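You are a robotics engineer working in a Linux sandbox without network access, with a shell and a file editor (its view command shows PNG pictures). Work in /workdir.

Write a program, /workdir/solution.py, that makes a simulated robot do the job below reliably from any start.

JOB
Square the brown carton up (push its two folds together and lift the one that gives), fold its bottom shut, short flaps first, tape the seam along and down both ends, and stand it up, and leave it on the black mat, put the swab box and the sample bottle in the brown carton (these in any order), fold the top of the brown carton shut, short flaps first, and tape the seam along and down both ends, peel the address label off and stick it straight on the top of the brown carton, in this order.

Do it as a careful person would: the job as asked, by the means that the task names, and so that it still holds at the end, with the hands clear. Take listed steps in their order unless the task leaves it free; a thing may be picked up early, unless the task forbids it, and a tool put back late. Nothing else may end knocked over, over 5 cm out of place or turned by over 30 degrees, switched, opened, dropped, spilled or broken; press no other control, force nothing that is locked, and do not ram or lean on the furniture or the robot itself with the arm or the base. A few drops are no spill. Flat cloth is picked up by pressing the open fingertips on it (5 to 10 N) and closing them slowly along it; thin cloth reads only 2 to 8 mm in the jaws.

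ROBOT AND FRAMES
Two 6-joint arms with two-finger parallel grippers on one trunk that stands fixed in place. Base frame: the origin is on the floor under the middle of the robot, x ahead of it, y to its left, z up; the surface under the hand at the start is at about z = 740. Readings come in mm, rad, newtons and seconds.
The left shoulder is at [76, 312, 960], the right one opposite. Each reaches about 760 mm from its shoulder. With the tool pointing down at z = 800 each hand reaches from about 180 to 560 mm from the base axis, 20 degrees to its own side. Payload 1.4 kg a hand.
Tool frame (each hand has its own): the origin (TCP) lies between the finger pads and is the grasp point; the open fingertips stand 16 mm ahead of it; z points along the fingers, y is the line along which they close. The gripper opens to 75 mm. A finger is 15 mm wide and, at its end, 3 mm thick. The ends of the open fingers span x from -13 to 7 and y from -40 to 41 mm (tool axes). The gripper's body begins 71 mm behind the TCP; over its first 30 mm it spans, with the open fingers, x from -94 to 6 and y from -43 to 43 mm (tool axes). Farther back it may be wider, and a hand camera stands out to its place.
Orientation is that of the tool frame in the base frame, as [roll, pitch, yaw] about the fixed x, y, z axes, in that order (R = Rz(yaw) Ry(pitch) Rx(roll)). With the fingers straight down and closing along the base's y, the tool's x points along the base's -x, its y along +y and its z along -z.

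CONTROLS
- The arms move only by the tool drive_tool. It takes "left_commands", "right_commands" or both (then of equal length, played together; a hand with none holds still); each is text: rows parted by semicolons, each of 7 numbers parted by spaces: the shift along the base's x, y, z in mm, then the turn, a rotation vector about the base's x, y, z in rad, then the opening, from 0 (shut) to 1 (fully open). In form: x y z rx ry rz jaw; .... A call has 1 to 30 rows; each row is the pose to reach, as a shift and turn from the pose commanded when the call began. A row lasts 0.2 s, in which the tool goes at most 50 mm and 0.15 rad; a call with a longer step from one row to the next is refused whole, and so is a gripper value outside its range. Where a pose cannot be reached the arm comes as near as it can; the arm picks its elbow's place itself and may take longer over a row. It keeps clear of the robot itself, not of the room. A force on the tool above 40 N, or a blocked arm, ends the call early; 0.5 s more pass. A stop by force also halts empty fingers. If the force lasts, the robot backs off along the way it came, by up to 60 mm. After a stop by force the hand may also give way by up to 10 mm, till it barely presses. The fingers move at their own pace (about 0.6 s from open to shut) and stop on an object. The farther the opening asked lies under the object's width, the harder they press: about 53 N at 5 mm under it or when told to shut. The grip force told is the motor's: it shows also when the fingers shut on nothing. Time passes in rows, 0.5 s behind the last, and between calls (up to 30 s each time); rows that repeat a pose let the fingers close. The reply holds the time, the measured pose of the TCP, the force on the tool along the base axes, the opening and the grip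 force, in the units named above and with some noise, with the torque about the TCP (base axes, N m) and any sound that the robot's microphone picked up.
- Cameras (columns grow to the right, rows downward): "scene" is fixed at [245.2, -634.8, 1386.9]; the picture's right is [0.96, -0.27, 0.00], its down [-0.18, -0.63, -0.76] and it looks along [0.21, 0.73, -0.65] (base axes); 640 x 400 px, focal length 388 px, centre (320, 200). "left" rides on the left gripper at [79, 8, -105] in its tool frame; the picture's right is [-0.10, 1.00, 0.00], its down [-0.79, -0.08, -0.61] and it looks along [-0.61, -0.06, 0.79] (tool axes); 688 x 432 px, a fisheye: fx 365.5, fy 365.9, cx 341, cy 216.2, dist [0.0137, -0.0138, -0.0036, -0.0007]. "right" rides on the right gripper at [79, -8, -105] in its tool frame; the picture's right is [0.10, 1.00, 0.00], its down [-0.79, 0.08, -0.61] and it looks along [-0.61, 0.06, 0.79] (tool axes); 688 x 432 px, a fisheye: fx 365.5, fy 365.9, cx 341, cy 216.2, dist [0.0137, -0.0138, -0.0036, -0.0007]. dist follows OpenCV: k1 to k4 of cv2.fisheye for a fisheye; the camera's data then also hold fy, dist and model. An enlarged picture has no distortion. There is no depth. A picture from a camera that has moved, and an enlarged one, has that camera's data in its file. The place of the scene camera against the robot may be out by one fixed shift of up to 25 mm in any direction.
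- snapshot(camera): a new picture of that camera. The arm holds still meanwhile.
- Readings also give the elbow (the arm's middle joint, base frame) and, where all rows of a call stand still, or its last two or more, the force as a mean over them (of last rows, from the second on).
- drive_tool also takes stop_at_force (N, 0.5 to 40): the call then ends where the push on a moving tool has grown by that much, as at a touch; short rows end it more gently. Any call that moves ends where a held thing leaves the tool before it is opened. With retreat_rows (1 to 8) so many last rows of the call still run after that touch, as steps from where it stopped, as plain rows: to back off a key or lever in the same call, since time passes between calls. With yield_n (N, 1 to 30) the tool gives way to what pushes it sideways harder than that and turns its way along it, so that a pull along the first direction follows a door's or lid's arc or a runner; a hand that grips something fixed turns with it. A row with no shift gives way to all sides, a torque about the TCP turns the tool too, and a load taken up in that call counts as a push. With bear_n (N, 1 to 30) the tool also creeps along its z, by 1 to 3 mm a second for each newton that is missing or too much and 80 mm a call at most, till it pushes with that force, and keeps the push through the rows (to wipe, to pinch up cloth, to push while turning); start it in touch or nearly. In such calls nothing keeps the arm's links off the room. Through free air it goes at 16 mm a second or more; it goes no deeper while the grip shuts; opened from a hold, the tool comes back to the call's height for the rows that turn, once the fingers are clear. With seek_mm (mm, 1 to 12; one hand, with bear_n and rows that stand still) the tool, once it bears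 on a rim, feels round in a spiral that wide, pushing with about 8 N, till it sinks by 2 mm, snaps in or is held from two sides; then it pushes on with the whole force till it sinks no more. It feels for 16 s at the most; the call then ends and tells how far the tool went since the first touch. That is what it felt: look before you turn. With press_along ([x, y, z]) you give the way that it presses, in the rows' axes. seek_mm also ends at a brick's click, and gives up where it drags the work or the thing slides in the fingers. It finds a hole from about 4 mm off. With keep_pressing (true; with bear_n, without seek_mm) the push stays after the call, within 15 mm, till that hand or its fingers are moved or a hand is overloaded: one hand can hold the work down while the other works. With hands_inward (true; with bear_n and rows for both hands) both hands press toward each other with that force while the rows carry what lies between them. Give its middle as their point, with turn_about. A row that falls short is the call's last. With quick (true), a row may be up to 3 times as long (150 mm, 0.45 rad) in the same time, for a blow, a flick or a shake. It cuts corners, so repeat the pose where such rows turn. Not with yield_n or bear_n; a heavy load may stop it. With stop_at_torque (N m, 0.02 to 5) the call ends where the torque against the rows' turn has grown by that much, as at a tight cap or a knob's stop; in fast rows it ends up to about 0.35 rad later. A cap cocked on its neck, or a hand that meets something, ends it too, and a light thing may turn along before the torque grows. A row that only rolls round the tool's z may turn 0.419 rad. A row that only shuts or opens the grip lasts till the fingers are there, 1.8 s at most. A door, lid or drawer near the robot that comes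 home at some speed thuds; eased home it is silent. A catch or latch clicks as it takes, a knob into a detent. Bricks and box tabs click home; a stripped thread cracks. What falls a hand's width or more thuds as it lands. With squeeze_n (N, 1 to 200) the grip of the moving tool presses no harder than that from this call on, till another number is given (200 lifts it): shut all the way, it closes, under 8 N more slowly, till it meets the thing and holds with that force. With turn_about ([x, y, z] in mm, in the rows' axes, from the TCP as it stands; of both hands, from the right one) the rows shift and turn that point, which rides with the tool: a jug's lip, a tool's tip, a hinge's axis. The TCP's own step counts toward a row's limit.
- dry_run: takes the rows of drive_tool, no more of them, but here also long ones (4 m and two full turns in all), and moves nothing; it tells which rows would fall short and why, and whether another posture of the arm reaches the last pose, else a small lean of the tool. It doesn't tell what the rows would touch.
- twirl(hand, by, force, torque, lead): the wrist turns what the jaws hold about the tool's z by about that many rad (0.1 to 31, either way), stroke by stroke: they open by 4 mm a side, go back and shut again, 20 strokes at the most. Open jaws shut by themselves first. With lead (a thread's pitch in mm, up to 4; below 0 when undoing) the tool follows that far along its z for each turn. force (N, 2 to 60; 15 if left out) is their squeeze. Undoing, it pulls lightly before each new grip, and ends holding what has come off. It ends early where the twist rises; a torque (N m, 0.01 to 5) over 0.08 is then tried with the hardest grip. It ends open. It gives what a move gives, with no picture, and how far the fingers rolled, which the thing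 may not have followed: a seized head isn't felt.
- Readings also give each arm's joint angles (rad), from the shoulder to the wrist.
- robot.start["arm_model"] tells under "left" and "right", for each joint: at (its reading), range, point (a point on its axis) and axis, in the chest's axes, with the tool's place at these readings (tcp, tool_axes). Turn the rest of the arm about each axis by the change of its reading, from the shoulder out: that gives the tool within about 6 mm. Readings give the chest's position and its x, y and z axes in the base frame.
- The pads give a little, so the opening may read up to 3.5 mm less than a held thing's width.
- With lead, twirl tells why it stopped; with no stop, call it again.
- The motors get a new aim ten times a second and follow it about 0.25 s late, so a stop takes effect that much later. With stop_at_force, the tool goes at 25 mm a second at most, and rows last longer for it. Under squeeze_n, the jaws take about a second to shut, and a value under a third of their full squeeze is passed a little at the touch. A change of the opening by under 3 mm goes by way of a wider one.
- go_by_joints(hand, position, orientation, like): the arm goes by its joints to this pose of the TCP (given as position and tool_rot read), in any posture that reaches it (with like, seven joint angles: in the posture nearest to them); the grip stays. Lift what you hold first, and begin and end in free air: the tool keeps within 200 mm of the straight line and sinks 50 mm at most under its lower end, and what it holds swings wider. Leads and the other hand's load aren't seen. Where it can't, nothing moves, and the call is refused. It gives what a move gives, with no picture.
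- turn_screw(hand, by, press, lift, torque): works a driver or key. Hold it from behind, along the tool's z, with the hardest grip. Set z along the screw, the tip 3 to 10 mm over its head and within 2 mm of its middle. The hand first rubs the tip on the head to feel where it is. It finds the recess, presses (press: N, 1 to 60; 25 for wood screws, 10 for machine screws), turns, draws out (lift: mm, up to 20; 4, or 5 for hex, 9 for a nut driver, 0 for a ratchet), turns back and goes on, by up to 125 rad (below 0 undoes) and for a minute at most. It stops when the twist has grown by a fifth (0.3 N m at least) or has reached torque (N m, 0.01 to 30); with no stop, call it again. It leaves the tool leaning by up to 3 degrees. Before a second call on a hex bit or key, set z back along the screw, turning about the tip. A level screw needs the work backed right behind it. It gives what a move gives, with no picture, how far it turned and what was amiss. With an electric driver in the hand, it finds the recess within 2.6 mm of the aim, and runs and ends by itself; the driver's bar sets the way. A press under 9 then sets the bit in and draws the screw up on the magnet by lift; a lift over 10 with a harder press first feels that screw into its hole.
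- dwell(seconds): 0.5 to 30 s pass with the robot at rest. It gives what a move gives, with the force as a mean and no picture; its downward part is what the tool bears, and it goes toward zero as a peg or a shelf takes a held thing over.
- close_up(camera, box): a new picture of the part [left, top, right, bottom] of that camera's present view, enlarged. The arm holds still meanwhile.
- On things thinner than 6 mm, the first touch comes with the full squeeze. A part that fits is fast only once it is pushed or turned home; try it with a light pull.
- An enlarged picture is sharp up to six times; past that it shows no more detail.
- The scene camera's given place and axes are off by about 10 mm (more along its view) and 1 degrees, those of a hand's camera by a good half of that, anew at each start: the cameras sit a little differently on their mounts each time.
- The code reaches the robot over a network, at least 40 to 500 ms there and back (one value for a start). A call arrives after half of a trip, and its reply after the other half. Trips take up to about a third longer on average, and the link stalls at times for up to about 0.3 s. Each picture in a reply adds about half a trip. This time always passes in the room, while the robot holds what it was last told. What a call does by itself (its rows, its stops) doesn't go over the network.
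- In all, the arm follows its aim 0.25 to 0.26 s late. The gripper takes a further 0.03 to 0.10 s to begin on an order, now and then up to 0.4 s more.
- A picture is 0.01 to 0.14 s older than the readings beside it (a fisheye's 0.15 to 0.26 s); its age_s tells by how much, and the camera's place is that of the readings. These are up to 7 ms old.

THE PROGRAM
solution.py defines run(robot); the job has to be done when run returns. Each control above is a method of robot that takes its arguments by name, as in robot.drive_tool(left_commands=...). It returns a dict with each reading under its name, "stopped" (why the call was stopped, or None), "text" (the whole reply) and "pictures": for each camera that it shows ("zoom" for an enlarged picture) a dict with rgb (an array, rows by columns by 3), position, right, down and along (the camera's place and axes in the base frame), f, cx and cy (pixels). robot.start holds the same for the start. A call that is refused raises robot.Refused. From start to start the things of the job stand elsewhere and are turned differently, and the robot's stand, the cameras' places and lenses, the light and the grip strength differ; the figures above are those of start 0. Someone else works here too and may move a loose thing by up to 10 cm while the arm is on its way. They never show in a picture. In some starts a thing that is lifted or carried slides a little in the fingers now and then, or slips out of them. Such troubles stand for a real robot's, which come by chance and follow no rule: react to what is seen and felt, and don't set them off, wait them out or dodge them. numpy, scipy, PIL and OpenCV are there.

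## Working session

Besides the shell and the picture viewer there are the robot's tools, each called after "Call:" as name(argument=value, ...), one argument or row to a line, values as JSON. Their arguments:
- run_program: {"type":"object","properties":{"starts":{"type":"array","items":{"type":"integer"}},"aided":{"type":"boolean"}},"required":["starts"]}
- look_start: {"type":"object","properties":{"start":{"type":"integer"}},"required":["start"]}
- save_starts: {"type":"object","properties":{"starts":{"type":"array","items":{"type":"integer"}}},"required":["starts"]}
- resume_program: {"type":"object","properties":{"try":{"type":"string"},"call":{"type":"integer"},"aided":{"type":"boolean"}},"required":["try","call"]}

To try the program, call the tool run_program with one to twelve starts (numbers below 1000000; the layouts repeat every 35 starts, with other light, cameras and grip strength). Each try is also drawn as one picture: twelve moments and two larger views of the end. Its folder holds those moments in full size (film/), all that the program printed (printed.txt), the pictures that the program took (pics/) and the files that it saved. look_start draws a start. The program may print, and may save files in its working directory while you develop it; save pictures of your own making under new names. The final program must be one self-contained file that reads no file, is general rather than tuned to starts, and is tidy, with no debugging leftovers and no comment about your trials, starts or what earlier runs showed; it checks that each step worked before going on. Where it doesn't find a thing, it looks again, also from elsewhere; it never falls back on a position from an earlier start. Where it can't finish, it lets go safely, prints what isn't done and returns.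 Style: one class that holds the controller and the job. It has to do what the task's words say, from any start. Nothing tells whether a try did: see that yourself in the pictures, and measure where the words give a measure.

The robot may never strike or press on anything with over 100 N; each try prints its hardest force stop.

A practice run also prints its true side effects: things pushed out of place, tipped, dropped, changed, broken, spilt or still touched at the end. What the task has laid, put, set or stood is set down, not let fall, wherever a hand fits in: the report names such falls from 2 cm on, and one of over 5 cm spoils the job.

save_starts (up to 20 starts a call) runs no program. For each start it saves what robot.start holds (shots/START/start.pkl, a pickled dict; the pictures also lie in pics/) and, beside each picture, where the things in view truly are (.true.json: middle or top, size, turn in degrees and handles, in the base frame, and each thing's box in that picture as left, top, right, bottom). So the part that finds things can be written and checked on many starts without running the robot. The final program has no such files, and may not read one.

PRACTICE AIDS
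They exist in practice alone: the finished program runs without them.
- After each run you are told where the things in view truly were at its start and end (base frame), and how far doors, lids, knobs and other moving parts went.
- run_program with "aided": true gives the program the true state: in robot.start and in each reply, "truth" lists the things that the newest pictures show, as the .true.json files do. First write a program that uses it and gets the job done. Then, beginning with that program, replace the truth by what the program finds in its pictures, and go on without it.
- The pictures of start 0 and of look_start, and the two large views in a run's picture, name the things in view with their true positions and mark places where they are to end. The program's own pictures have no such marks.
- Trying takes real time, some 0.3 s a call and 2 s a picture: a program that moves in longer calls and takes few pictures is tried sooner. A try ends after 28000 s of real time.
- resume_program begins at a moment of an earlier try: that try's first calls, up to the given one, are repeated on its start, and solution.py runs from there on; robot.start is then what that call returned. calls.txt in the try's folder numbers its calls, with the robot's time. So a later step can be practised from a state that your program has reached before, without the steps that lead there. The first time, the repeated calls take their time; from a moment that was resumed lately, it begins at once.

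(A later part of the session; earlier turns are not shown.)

```bash
cd /workdir; ls; wc -l src/*.py; cat build; cat res; cat logs
```

```text
backup
build
cl
dev
last
logs
pics
res
runs
shots
solution.py
src
start0
view
   395 src/a_base.py
   100 src/b_things.py
   507 src/c_core.py
   103 src/d0_survey.py
   178 src/d1_square.py
   211 src/d2_pick.py
   137 src/d3_carry.py
   146 src/d4_fold.py
   161 src/d5_tape.py
   109 src/d6_load.py
   113 src/d7_label.py
   123 src/d9_work.py
     3 src/e_run.py
    34 src/hook.py
   102 src/z_dev.py
  2422 total
#!/bin/bash
# build [hook.py] : dev build with the hook file appended; "final" builds the clean program
cd /workdir
if [ "$1" = final ]; then python3 dev/strip.py; else cat src/[a-e]*_*.py src/z_dev.py ${1:-src/hook.py} > solution.py; fi
python3 -c "import ast;ast.parse(open('solution.py').read())" && wc -l solution.py
#!/bin/bash
# res RUN FIRST [LAST]: dev build that resumes from the checkpoint before step FIRST of that run ("-" = from the start)
cd /workdir
if [ "$1" = - ]; then P=None; F=0; else D=$(ls -d runs/$1* | head -1); P="'/workdir/$D/step$(($2-1)).pkl'"; F=$2; python3 -c "
import pickle; print('${D##*/}','call',pickle.load(open($P,'rb'))['n'])"; fi
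sed -e "1s|.*|RESUME, FIRST, LAST = $P, $F, ${3:-99}|" -e "s|PREP|${PREP:-pass}|" src/hook.py > /tmp/hook.py; ./build /tmp/hook.py
#!/bin/bash
# logs of the newest run's starts
N0=$(ls -d /workdir/runs/* | sort -V | tail -1 | sed 's/.*\///; s/_.*//'); N0=${R:-$N0}
for d in $(ls -d /workdir/runs/${N0}_* | sort -V); do echo "== ${d##*/}"; cat $d/log.txt | grep -E "${G:-.}" | sed -E 's/[BFLR]B[=~](89|90) ?//g; s/ t90//; s/LW~[0-9]+ ?//' | cut -c1-${W:-220} | tail -${N:-60}; done
```

```bash
cd /workdir; cat src/a_base.py src/b_things.py src/c_core.py
```

```text
"""Squares, tapes, fills and labels a carton with two arms, guided by the hand cameras.

Lengths are in mm, angles in degrees and forces in N.  The arms' readings are off by some
degrees, so every picture also serves to calibrate them against the edges of the mat.  A place
is (x, y, yaw) on the table.  The carton is worked on with its seam along the base's y.
"""
from types import SimpleNamespace

import cv2
import numpy as np
from scipy.sparse.csgraph import dijkstra
from scipy.spatial.distance import cdist
from scipy.spatial.transform import Rotation

# ----------------------------------------------------------------------------- geometry

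X, Y, Z = np.eye(3)
ZERO = np.zeros(3)
DOWN = np.diag([-1.0, 1.0, -1.0])


def vec(*parts):
    return np.stack(np.broadcast_arrays(*parts), -1).astype(float)


def norm(v):
    return np.linalg.norm(v, axis=-1)


def unit(v):
    return v / (norm(v)[..., None] + 1e-12)


def sin(angle):
    return np.sin(np.radians(angle))


def cos(angle):
    return np.cos(np.radians(angle))


def atan(y, x):
    return np.degrees(np.arctan2(y, x))


def wrap(angle, period=360):
    return (angle + period / 2) % period - period / 2


def about(axis, angle):
    R = np.zeros(np.shape(angle) + (3, 3))
    i, j = (axis + 1) % 3, (axis + 2) % 3
    R[..., axis, axis] = 1
    R[..., i, i] = R[..., j, j] = cos(angle)
    R[..., j, i], R[..., i, j] = sin(angle), -sin(angle)
    return R


def rx(angle):
    return about(0, angle)


def ry(angle):
    return about(1, angle)


def rz(angle):
    return about(2, angle)


def spin(vector):
    return Rotation.from_rotvec(np.radians(vector)).as_matrix()


def spin_of(R):
    return np.degrees(Rotation.from_matrix(R).as_rotvec())


def back(R):
    return np.swapaxes(R, -1, -2)


def grid(*axes):
    return np.stack(np.meshgrid(*axes, indexing="ij"), -1).reshape(-1, len(axes)).astype(float)


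def at(place, point):
    """Where a point of a thing lies when the thing is at that place."""
    place = np.asarray(place, float)
    return place * (1, 1, 0) + (rz(place[..., 2]) @ np.asarray(point, float)[..., None])[..., 0]


def block(length, width, low, high, x=0.0, y=0.0):
    """Corners of a box: the lower ring, then the upper ring."""
    ring = [(x + a * length / 2, y + b * width / 2) for a, b in ((-1, -1), (1, -1), (1, 1), (-1, 1))]
    return np.array([(*corner, z) for z in (low, high) for corner in ring])


def drum(radius, low, high, x=0.0, y=0.0):
    ring = np.arange(0, 360, 30)
    return np.vstack([vec(x + 1.02 * radius * cos(ring), y + 1.02 * radius * sin(ring), z) for z in (low, high)])


def solid(place, corners):
    """The box round these corners, as an obstacle: centre, half sizes, axes."""
    low, high = corners.reshape(-1, 3).min(0), corners.reshape(-1, 3).max(0)
    return at(place, (low + high) / 2), (high - low) / 2, rz(place[2])


def box_gap(centres, radii, solids):
    """The least gap between a set of balls (last axis) and the solids."""
    gap = np.full(centres.shape[:-2], np.inf)
    for middle, half, axes in solids:
        out = np.abs((centres - middle) @ axes) - half
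        distance = norm(np.maximum(out, 0)) + np.minimum(out.max(-1), 0)
        gap = np.minimum(gap, (distance - radii).min(-1))
    return gap


def ball_gap(centres, radii, others, sizes):
    """The least gap between a set of balls (last axis) and other balls."""
    return ((cdist(centres.reshape(-1, 3), others) - sizes).min(1).reshape(centres.shape[:-1]) - radii).min(-1)


def paired_gap(centres, radii, others, sizes):
    """The same where the other balls, too, come in many sets."""
    squares = (centres ** 2).sum(-1)[..., None] + (others ** 2).sum(-1)[..., None, :] - 2 * centres @ back(others)
    return (np.sqrt(np.abs(squares)) - radii[:, None] - sizes).min((-1, -2))


def climb(score, centre, spread, rng, first=1200, rounds=11):
    """Maximises a score of many guesses at once, by a narrowing random search."""
    spread = np.asarray(spread, float)
    guesses = np.vstack([centre, centre + spread * rng.uniform(-1, 1, (first, len(spread)))])
    for step in 0.2 * 0.62 ** np.arange(rounds):
        best = guesses[np.argsort(-score(guesses))[:10]]
        moved = np.repeat(best, 10, axis=0) + step * spread * rng.normal(size=(100, len(spread)))
        guesses = np.vstack([best, moved])
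    scores = score(guesses)
    return guesses[scores.argmax()], scores.max()


def slopes(function, x):
    value = function(x)
    return value, np.stack([(function(x + step) - value) / 0.01 for step in 0.01 * np.eye(len(x))], 1)


# ----------------------------------------------------------------------------- the arms

SIDES = {"left": 1, "right": -1}
OTHER = {"left": "right", "right": "left"}
LOWEST = np.array([-140.0, -88, 2, -88, -88, -118])
HIGHEST = np.array([140.0, 118, 175, 88, 88, 118])
STIFFNESS = np.array([300, 350, 350, 14, 13, 8]) * 1000 * np.pi / 180  # N mm a degree
SWEEP = np.array([7, 7, 6, 4, 3, 2])  # about how far a degree of each joint moves the hand
UPPER_ARM, FOREARM, FOREARM_BEND, WRIST = 264.0, 252.2, 13.76, 74.0
FLANGE = vec(44, 0, 166.5)  # from the wrist's centre to the TCP
TIP = vec(1.5, 0, 16)  # the middle of the shut fingertips
CORNER = vec(7, 0, 16)  # their corner at the camera's side
APEXES = vec(6, (-39, 39), 14.5)  # the open fingertips' outermost corners, as the camera sees them
NO_FIX = np.zeros(18)  # a fix holds joint offsets, the foot's shift and turn, the camera's shift and turn
FIX_SPREAD = np.repeat([2.5, 3, 0.8, 6, 0.8], [6, 3, 3, 3, 3])
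CAMERA_BALL, MOTOR_BALLS, UPPER_ARM_BALLS = -18, slice(-15, -13), slice(-7, -2)  # among the balls that fill an arm
PLAY = np.repeat([1.0, 0.25], 3)  # what a fix cannot tell of a camera's pose


def forward(side, fix, q):
    """The tool's pose (p, R), the joints' origins and their axes."""
    a, b, c, d, e, f = np.moveaxis(q + fix[:6], -1, 0)
    swing = spin(fix[9:12]) @ rz(a)
    wrist = swing @ ry(b + c + d - 180)
    R = wrist @ rx(e) @ DOWN @ rz(f)
    foot = vec(60, 300 * side, 960) + fix[6:9] + 0 * swing[..., 0]
    shoulder = foot + 20 * swing[..., 0]
    elbow = shoulder + UPPER_ARM * (swing @ ry(b))[..., 2]
    knuckle = elbow + FOREARM * (swing @ ry(b + c - FOREARM_BEND))[..., 2]
    centre = knuckle - WRIST * wrist[..., 2]
    axes = [swing[..., 2]] + [swing[..., 1]] * 3 + [wrist[..., 0], R[..., 2]]
    origins = [foot, shoulder, elbow, knuckle, centre, centre]
    return SimpleNamespace(p=centre + R @ FLANGE, R=R, origins=np.stack(origins, -2), axes=np.stack(axes, -2))


def inverse(side, fix, p, R):
    """The joint readings for a tool pose, and how many degrees they keep from their limits."""
    foot = spin(fix[9:12])
    centre = (p - R @ FLANGE - vec(60, 300 * side, 960) - fix[6:9]) @ foot
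    a = atan(centre[..., 1], centre[..., 0])
    local = back(foot @ rz(a)) @ R
    e = np.degrees(np.arcsin(np.clip(local[..., 1, 2], -1, 1)))
    pitch = wrap(atan(-local[..., 0, 2], -local[..., 2, 2]) + 60) - 60
    roll = back(ry(pitch) @ rx(e) @ DOWN) @ local
    out = np.hypot(centre[..., 0], centre[..., 1]) - 20 + WRIST * sin(pitch)
    up = centre[..., 2] + WRIST * cos(pitch)
    fold = (out ** 2 + up ** 2 - UPPER_ARM ** 2 - FOREARM ** 2) / (2 * UPPER_ARM * FOREARM)
    bend = np.degrees(np.arccos(np.clip(fold, -1, 1)))
    b = atan(out, up) - atan(FOREARM * sin(bend), UPPER_ARM + FOREARM * cos(bend))
    c = bend + FOREARM_BEND
    q = vec(a, b, c, pitch + 180 - b - c, e, atan(roll[..., 1, 0], roll[..., 0, 0])) - fix[:6]
    slack = np.minimum(q - LOWEST, HIGHEST - q).min(-1)
    unstretched = 0.985 - fold  # a nearly straight arm sways
    return q, np.minimum(slack, np.minimum(150 * unstretched, 65 * unstretched))


def hand_balls(jaw):
    """Balls (x, y, z, radius) that fill the gripper and its camera, in the tool's frame."""
    fingers = ((13, -2, 5, 2.5), (0, -13, 4, 4), (-18, -27, 3, 5.5), (-36, -40, 0, 8), (-52, -70, -2, 11))
    balls = [(x, side * (37.5 * jaw + radius), z, radius)
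             for side in (1, -1) for z, low, high, radius in fingers
             for x in np.linspace(low, high, 2 + (high - low > 25))]
    balls += [(x, y, -76, 17) for x in (-79, -54, -29, -4) for y in (-27, 0, 27)]
    balls += [(-40, 0, z, 30) for z in (-110, -145)] + [(-78, 0, -100, 16)]
    balls += [(x, 0, -125, 9) for x in (10, 35, 60)] + [(93, 0, -122, 18)]
    return np.array(balls, float)


def arm_balls(pose, held):
    """Centres and radii of balls that fill an arm in these poses, from the hand to the foot."""
    foot, shoulder, elbow, knuckle, centre = np.moveaxis(pose.origins[..., :5, :], -2, 0)
    links = ((centre, centre - 20 * pose.axes[..., 5, :], 34, 2), (knuckle, centre + 50 * pose.axes[..., 4, :], 34, 2),
             (elbow, knuckle, 40, 6), (shoulder, elbow, 42, 5), (foot - 50 * Z, shoulder, 50, 2))
    centres = [pose.p[..., None, :] + held[:, :3] @ back(pose.R)]
    centres += [np.linspace(start, end, count, axis=-2) for start, end, _, count in links]
    radii = [held[:, 3]] + [np.full(count, radius) for _, _, radius, count in links]
    return np.concatenate(centres, -2), np.concatenate(radii)


def link_balls(side, q):
    """The arm's links where the robot takes them to be when it keeps its arms apart."""
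    return arm_balls(forward(side, NO_FIX, q), np.zeros((0, 4)))


def aim(p, R, jaw=None, force=ZERO, point=TIP):
    """A pose to go to: a point of the tool at p, where it presses with that force."""
    return SimpleNamespace(p=np.asarray(p, float), R=R, jaw=jaw, force=np.asarray(force, float), point=point)


def on(place, p, R, jaw=None, force=ZERO, point=TIP):
    """An aim given in the frame of a thing at that place."""
    return aim(at(place, p), rz(place[..., 2]) @ R, jaw, at(place * Z, force), point)


def shifted(target, by, jaw=None):
    return aim(target.p + by, target.R, target.jaw if jaw is None else jaw, ZERO, target.point)


def pressing(target, force):
    return aim(target.p, target.R, target.jaw, force, target.point)


def over(target, side, height, jaw=None):
    """The aim drawn back along the fingers; far from the shoulder, an upright hand also leans back toward it."""
    out = (target.p - vec(60, 300 * side, 0)) * (1, 1, 0)
    lean = height * np.clip((norm(out) - 330) / 1000, 0, 0.2) * np.interp(-target.R[..., 2, 2], (0.7, 0.95), (0, 1))
    R = spin(np.cross(unit(out), Z) * lean[..., None]) @ target.R
    return aim(target.p - height * R[..., 2], R, target.jaw if jaw is None else jaw, ZERO, target.point)


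def both(way):
    """The aims of both hands, from a function of the side."""
    return {hand: way(side) for hand, side in SIDES.items()}


def leaning(side, pitch, lean):
    """Fingers down, the hand pitched toward the robot and leaning to its own side."""
    return ry(-pitch) @ rx(-side * lean) @ DOWN


# ----------------------------------------------------------------------------- pictures

FOCAL, WIDTH, HEIGHT = 340.0, 1000, 620  # the pinhole camera that the fisheyes are redrawn as
MIDDLE = vec(WIDTH / 2, HEIGHT / 2)


def project(eye, points):
    local = (points - eye[0]) @ eye[1]
    return MIDDLE + FOCAL * local[..., :2] / np.maximum(local[..., 2:], 10)


def rays(pixels):
    return unit(np.concatenate([(pixels - MIDDLE) / FOCAL, np.ones_like(pixels[..., :1])], -1))


def nudged(eye, change):
    return eye[0] + change[:3], spin(change[3:]) @ eye[1]


def sample(image, pixels):
    pixels = pixels.astype(np.float32)
    return cv2.remap(image, pixels[..., 0], pixels[..., 1], cv2.INTER_LINEAR, borderMode=cv2.BORDER_REPLICATE)


def ramp(value, middle, width):
    return np.clip((value - middle) / width, -1, 1)


def evidence(view, kind):
    """For each pixel, from -1 to 1, whether it shows that colour; 0 where it cannot tell."""
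    red, yellow, light = view.tones.astype(np.float32)
    brown = np.minimum(ramp(red + yellow, 0.24, 0.1), ramp(red, 0.05, 0.06))
    gaudy = ramp(red + yellow, 0.8, 0.15)
    found = {
        "brown": lambda: np.minimum(brown, (1 - gaudy) / 2),
        "gaudy": lambda: np.maximum(np.minimum(gaudy, ramp(red, 0.2, 0.1)), np.minimum(brown, 0)),
        "green": lambda: np.minimum(ramp(-red, 0.3, 0.12), ramp(yellow, -0.12, 0.1)),
        "blue": lambda: np.minimum(ramp(-yellow, 0.42, 0.12), ramp(light, -1.5, 0.2)),
        "shaded blue": lambda: ramp(-yellow, 0.36, 0.12),
        "dark": lambda: np.minimum(ramp(-light, 0.42, 0.2), ramp(-light - 8 * (red + yellow), 1.25, 0.45))
        * (1 - brown) / 2,
        "white": lambda: np.minimum(ramp(light, -0.55, 0.25), ramp(-yellow, 0.012, 0.045)),
    }[kind]()
    return found * ~view.hidden


def cover(view, kind, outlines):
    """The evidence for a colour summed over silhouettes, each that of some prisms, given their corners' pixels."""
    if kind not in view.sums:
        view.sums[kind] = cv2.integral(evidence(view, kind), sdepth=cv2.CV_32F)
    outlines = outlines.astype(np.float32) + 0.5
    count = outlines.shape[2] // 2
    ring, following = np.arange(count), (np.arange(count) + 1) % count
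    starts = outlines[:, None, :, np.r_[ring, ring + count, ring]]
    spans = outlines[:, None, :, np.r_[following, following + count, ring + count]] - starts
    rows = outlines[..., 1]
    cuts = np.linspace(rows.min((1, 2)), rows.max((1, 2)), 33, axis=1, dtype=np.float32)[..., None]
    upper, lower = cuts[:, :-1], cuts[:, 1:]
    along = ((upper + lower)[..., None] / 2 - starts[..., 1]) / (spans[..., 1] + 1e-4)
    columns, crossed = starts[..., 0] + along * spans[..., 0], np.abs(along - 0.5) <= 0.5
    left = np.sort(np.where(crossed, columns, WIDTH).min(3).clip(-1, WIDTH), 2)
    right = np.sort(np.where(crossed.any(3), np.where(crossed, columns, -1).max(3), WIDTH).clip(-1, WIDTH), 2)
    left[..., 1:] = np.maximum(left[..., 1:], right[..., :-1])
    corners = ((right, lower, 1), (left, lower, -1), (right, upper, -1), (left, upper, 1))
    return sum(sign * sample(view.sums[kind], vec(x, y.clip(-1, HEIGHT)).reshape(len(x), -1, 2))
               for x, y, sign in corners).sum(1)


def match(views, shape, places):
    """How well a shape, a list of (colour, corners, weight), fits the pictures at each place."""
    return sum(weight * cover(view, kind, project(view.eye, at(places[:, None, None], corners)))
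               for view in views for kind, corners, weight in shape)


def fill(views, shape, place):
    """The mean share of a shape's parts that shows their colours, and the share of the first that is in sight."""
    counts = np.zeros((len(shape), 4))
    for view in views:
        taken = view.hidden
        for count, (kind, corners, _) in zip(counts, shape):
            pixels = project(view.eye, at(place, corners.reshape(-1, 3)))
            hull = cv2.convexHull(pixels.clip(-3000, 3000).astype(np.int32))
            within = cv2.fillConvexPoly(np.zeros((HEIGHT, WIDTH), np.uint8), hull, 1) > 0
            values = evidence(view, kind)[within & ~taken]
            count += (values > 0).sum(), (values < 0).sum() + (values == 0).sum() / 5, len(values), cv2.contourArea(hull)
< truncated lines 353-742 >
.../ paces)]
        shares = np.interp(np.linspace(0, rows[-1], 2 + int(rows[-1]))[1:], rows, shares)
        return start + shares[:, None] * (end - start)

    def travel(self, hand, goal, jaw=None, hints=(), hold=0):
        """Takes one arm round all obstacles to a posture or an aim."""
        arm = self.arms[hand]
        if isinstance(goal, SimpleNamespace):
            jaw, (goal, slack) = goal.jaw, self.joints(hand, goal)
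            if slack < -1:
                raise RuntimeError("the %s hand cannot reach its next pose" % hand)
        jaw = arm.jaw if jaw is None else jaw
        if arm.held and jaw > 0:
            raise RuntimeError("the %s hand is not free" % hand)
        opening = arm.width / 75 if arm.held else jaw
        leashed = [(38, 110), (30, 150), (22, 150)] if arm.held else []
        for wide, leash in leashed + [(wide, np.inf) for wide in (22, 22, 14, 8, 3)]:
            path = self.route(hand, goal, opening, hints, wide, leash)
            if path is not None:
                break
        else:
            raise RuntimeError("the %s hand finds no free way" % hand)
        marks = np.vstack([arm.goal, path])
        shutting = [arm.goal] * 3 * bool(jaw < arm.jaw - 0.3)
        path = np.vstack(shutting + [self.paced(hand, start, end, opening) for start, end in zip(marks, path)])
        arm.goal, arm.force, arm.bias = goal, ZERO, np.zeros(6)
        self.drive({hand: self.order(hand, path)}, {hand: [jaw] * len(path)}, hold)
        return marks

    def park(self, hand):
        """Draws the arm back to its own side, above the robot's platform."""
        posture = vec(10 * SIDES[hand], -22, 118, 74, 0, 0)
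        if (self.arms[hand].goal != posture).any():
            self.travel(hand, posture)

    def bring(self, **targets):
        """Takes both hands to their aims, one after the other."""
        for hand, other in (("left", "right"), ("right", "left")):
            if self.room(hand, self.joints(hand, targets[hand])[0], ignore=[*self.solids, "fingers"]) > 15:
                self.travel(hand, targets[hand])
                self.travel(other, targets[other])
                return
        self.park("right")
        self.travel("left", targets["left"])
        self.travel("right", targets["right"])

    def leeway(self, ways, ignore=(), other_arm=False, work=()):
        """For each variant of the hands' aims: the least of the room round the arms and thrice the joints' slack.

        The work is solids that only the fingers may come near.
        """
        worst = np.inf
        for hand, way in ways.items():
            for target in way:
                q, slack = self.joints(hand, target)
                room = self.room(hand, q, target.jaw, ["fingers", *ignore] + ["arm"] * (not other_arm))
                worst = np.minimum(worst, np.minimum(3 * slack - 10 * (slack < 0), room))
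                if work:
                    centres, radii = self.balls(hand, q, target.jaw)
                    worst = np.minimum(worst, box_gap(centres[..., radii > 8, :], radii[radii > 8], work))
        return worst

    def apart(self, aims):
        """The gap between the two arms at these aims."""
        left, right = (self.joints(hand, aims[hand])[0] for hand in SIDES)
        return np.minimum(paired_gap(*self.balls("left", left, 0), *self.balls("right", right, 0)),
                          paired_gap(*link_balls(1, left), *link_balls(-1, right)) - 20)

    def choose(self, leeway, liked, low, high, enough=25, thorough=False):
        """Of a plan's settings within bounds, those with enough leeway that lie nearest to the liked ones."""
        liked, low, high = (np.array(values, float) for values in (liked, low, high))

        def score(settings):
            inside = settings.clip(low, high)
            cost = (((settings - liked) / (high - low + 1e-6)) ** 2).sum(1)
            return np.minimum(leeway(*inside.T), enough) - 12 * cost

        effort = (1800, 10) if thorough else (500, 7)
        best = climb(score, (low + high) / 2, (high - low) / 2, self.rng, *effort)[0].clip(low, high)
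        return best, float(leeway(*best[:, None])[0])

    # ------------------------------------------------------------------------- seeing

    def eye(self, hand, q, fix=None):
        """The pose of a hand's camera."""
        arm = self.arms[hand]
        fix = arm.fix if fix is None else fix
        pose, (p, R) = forward(arm.side, fix, q), nudged(arm.mount, fix[12:])
        return pose.p + pose.R @ p, pose.R @ R

    def develop(self, hand, picture):
        """Redraws a picture without distortion, in colours taken against the table's, with the arms masked."""
        arm = self.arms[hand]
        rgb = cv2.remap(np.asarray(picture["rgb"], np.float32), *arm.lens, cv2.INTER_LINEAR, borderValue=(-999,) * 3)
        outside = rgb[..., 0] < 0
        rgb = np.maximum(rgb, 0)
        tone = np.log(cv2.GaussianBlur(rgb, (0, 0), 0.9) + 2)
        tones = np.stack([tone[..., 0] - tone[..., 1], tone[..., 1] - tone[..., 2], tone.mean(2)])
        own = np.zeros((HEIGHT, WIDTH), np.uint8)
        parts = [[(x, side * (arm.width / 2 + out), z) for z, ends, thick in sections for x in ends for out in (0, thick)]
                 for side in (1, -1)
                 for sections in (((17, (-6, 8), 3), (-10, (-25, 8), 7)), ((-10, (-25, 8), 7), (-58, (-60, 4), 27)))]
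        for part in parts + [grid((-94, 6), (-50, 50), (-61, -63))]:
            pixels = project(nudged(arm.mount, arm.fix[12:]), np.array(part, float))
            cv2.fillConvexPoly(own, cv2.convexHull(pixels.astype(np.int32)), 1)
        grey = np.median(tones[:, (own > 0) & ~outside][:, ::7], 1)
        few = tones[:, ~outside][:, ::23]
        pale = (np.abs(few[0] + few[1] - grey[0] - grey[1] - 0.08) < 0.13) & (few[2] > np.percentile(few[2], 72))
        if pale.mean() > 0.03:
            arm.colours.append(np.median(few[:, pale], 1))
        tones -= np.median(arm.colours or [grey + (0.02, 0.08, 1.2)], 0)[:, None, None]
        hidden = cv2.dilate(own | outside, np.ones((9, 9) if arm.apexes is not None else (27, 27), np.uint8))
        eye = self.eye(hand, arm.q)
        centres, radii = self.balls(OTHER[hand], bare=True)
        for pixel, centre, radius in zip(project(eye, centres), (centres - eye[0]) @ eye[1], radii):
            if centre[2] > 0.35 * norm(centre):
                size = FOCAL * (radius + 10) * norm(centre) / centre[2] ** 2
                cv2.circle(hidden, (int(pixel[0]), int(pixel[1])), int(size), 1, -1)
        return SimpleNamespace(hand=hand, q=arm.q, eye=eye, rgb=rgb.round().astype(np.uint8),
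                               tones=tones.astype(np.float16), hidden=hidden > 0, sums={})

    def register(self, view, names, reaches=(10, 5, 3), spread=(4, 1)):
        """Fits a picture's camera pose to the edges of the mat or the flat carton, and notes them."""
        change, spread = np.zeros(6), np.repeat(spread, 3)
        for reach in reaches:
            parts = []
            for name in names:
                points, normals, kind, noise = RIMS[name]
                place = self.places[name]
                found, planes = find_edges(view, nudged(view.eye, change), at(place, points),
                                           normals @ rz(place[2]).T, kind, reach)
                count = found.sum()
                parts.append((points[found], at(place, points[found]), planes[found], np.full(count, noise),
                              np.full(count, name == "flat")))
            points, spots, planes, noise, on_flat = (np.concatenate(column) for column in zip(*parts))
            if len(points) < 20:
                return False
            for _ in range(4):
                miss, slope = slopes(lambda x: misfit(nudged(view.eye, x), spots, planes) / noise, change)
                weighted = slope.T / (1 + (miss / (0.22 * reach)) ** 2)
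                change = change - np.linalg.solve(weighted @ slope + np.diag(spread ** -2.0),
                                                  weighted @ miss + change / spread ** 2)
        good = np.flatnonzero(np.abs(miss) < 0.9)
        if len(good) < max(20, 0.6 * len(miss)):
            return False
        view.eye = nudged(view.eye, change)
        keep = self.rng.permutation(good)[:48]
        play = slope[keep] * PLAY
        whiten = np.linalg.inv(np.linalg.cholesky(np.eye(len(keep)) + play @ play.T)) / noise[keep]
        self.sightings.append(SimpleNamespace(hand=view.hand, q=view.q, points=points[keep], planes=planes[keep],
                                              on_flat=on_flat[keep], whiten=whiten))
        return True

    def calibrate(self, flat_place):
        """Fits both arms' fixes and the mat's place to all sightings; gives the place of the sighted flat carton."""
        hands = list(self.arms)
        groups = [[s for s in self.sightings if s.hand == hand] for hand in hands]
        sizes = [len(s.points) for group in groups for s in group]

        def misses(x):
            parts, tips = [], []
            for hand, group, fix in zip(hands, groups, x[:36].reshape(2, 18)):
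                if group:
                    eyes = zip(*self.eye(hand, np.array([s.q for s in group]), fix))
                    on_mat, on_flat = (rz(x[k + 2]).T for k in (36, 39))
                    for s, (p, R) in zip(group, eyes):
                        spots = np.where(s.on_flat[:, None], s.points @ on_flat + (x[39], x[40], 0),
                                         s.points @ on_mat + (x[36], x[37], 0))
                        parts.append(s.whiten @ (FOCAL * (unit((spots - p) @ R) * s.planes).sum(1)))
                arm = self.arms[hand]
                if arm.apexes is not None:
                    tips.append((project(nudged(arm.mount, fix[12:]), APEXES) - arm.apexes).ravel())
            return np.concatenate(parts + tips + [x[:36] / np.tile(FIX_SPREAD, 2), [x[38] / 2]])

        x = np.r_[self.arms["left"].fix, self.arms["right"].fix, self.places["mat"], flat_place]
        for _ in range(4):
            miss, slope = slopes(misses, x)
            errors = np.array([(part ** 2).sum() for part in np.split(miss, np.cumsum(sizes))[:-1]])
            weights = np.ones(len(miss))
            weights[:sum(sizes)] = np.repeat(1 / (1 + errors / max(30, 3 * np.median(errors))), sizes)
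            weighted = slope.T * weights
            step = np.linalg.solve(weighted @ slope + 1e-6 * np.eye(len(x)), weighted @ miss)
            x = x - step
            if np.abs(step).max() < 0.3:
                break
        self.arms["left"].fix, self.arms["right"].fix, self.places["mat"] = x[:18], x[18:36], x[36:39]
        return x[39:]

    def snap(self, hand):
        return self.develop(hand, self.call("snapshot", camera=hand)["pictures"][hand])

    def vantage(self, hand, target, distance, steep, inward, novelty):
        """A posture from which the camera has a free sight of the target, not far off and not used before."""
        arm, count = self.arms[hand], 4000
        facing = rz(-arm.side * self.rng.uniform(*inward, count)) @ ry(self.rng.uniform(*steep, count) - 90) @ DOWN
        eyes = target - facing[..., 2] * self.rng.uniform(*distance, (count, 1))
        R = facing @ rz(self.rng.uniform(-180, 180, count)) @ ry(22)
        q, slack = inverse(arm.side, arm.fix, eyes - R @ arm.mount[0], R)
        usable = (slack > 6) & (np.abs(q[:, 4]) < 65)
        q, eyes = q[usable], eyes[usable]
        cost = norm((q - arm.q) * SWEEP)
        if arm.visited:
            cost -= novelty * cdist(q, arm.visited).min(1).clip(0, 60)
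        others, sizes = self.balls(OTHER[hand], bare=True)
        screens = [box for box in self.obstacles() if box_gap(target[None], 25, [box]) > 0]
        for batch in np.array_split(np.argsort(cost), 1 + len(cost) // 50):
            sight = np.linspace(eyes[batch], np.broadcast_to(target, (len(batch), 3)), 12, axis=1)[:, :-1]
            free = (self.room(hand, q[batch], 1) > 30) & (ball_gap(sight, np.linspace(20, 90, 11), others, sizes) > 0)
            free &= box_gap(sight, 15, screens) > 0
            if free.any():
                arm.visited.append(q[batch[free.argmax()]])
                return arm.visited[-1]
        return None

    def peer(self, hand, target, distance=(290, 400), steep=(50, 88), inward=(-180, 180), novelty=6):
        """Goes where the target can be seen and takes a picture; inward is the heading toward the other arm's side."""
        for ease in (0, 0, 0.3, 1, 2):
            goal = self.vantage(hand, target, distance + vec(0, 80 * ease), (steep + ease * vec(-10, 12)).clip(30, 88),
                                inward + ease * vec(-40, 40), novelty)
            if goal is not None:
                self.travel(hand, goal, 1, hold=1)
                return self.snap(hand)
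            self.park(OTHER[hand])
        raise RuntimeError("the %s camera finds no free view" % hand)

    def look(self, hand, target, **options):
        """A picture of the target whose camera pose is fitted to the mat, which also refines the calibration."""
        view = self.peer(hand, target, **options)
        if self.register(view, ["mat"]):
            self.sighted_flat = self.calibrate(self.sighted_flat)
        return view

    def fit(self, views, shape, near, spread, first=1200, likely=lambda places: 1):
        """The place near another where a shape fits the pictures best, and its score."""
        best = climb(lambda places: match(views, shape, places) * likely(places), np.asarray(near, float), spread,
                     self.rng, first)
        for view in views:
            view.sums.clear()
        return best

    def note(self, name, place, corners=None):
        """Remembers where a thing is, also as an obstacle."""
        self.places[name] = place
        self.solids[name] = [solid(place, part) for part in (BULK[name] if corners is None else [corners])]

    def find_apexes(self, hand, views):
        """Finds the open fingertips in the pictures: they are what stays dark in all."""
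        arm = self.arms[hand]
        light = np.max([np.tensordot(vec(2, 2, 1), view.tones, 1) for view in views], 0)
        apexes = []
        for column, row in project(arm.mount, APEXES).astype(int):
            patch = cv2.resize(light[row - 30:row + 50, column - 40:column + 40], None, fx=4, fy=4)
            dark = np.percentile(patch[240:], 15)
            parts = cv2.connectedComponents((patch < dark + 0.55).astype(np.uint8))[1]
            rows, columns = np.nonzero(parts == np.bincount(parts[-1], minlength=2)[1:].argmax() + 1)
            if not len(rows) or rows.min() < 8 or (rows < rows.min() + 40).sum() > 2000:
                return
            apexes.append((column - 40.4 + columns[rows < rows.min() + 6].mean() / 4, row - 30.4 + rows.min() / 4))
        if (np.abs(np.diff(apexes - project(arm.mount, APEXES), axis=0)) < (20, 7)).all():
            arm.apexes = np.array(apexes)
```

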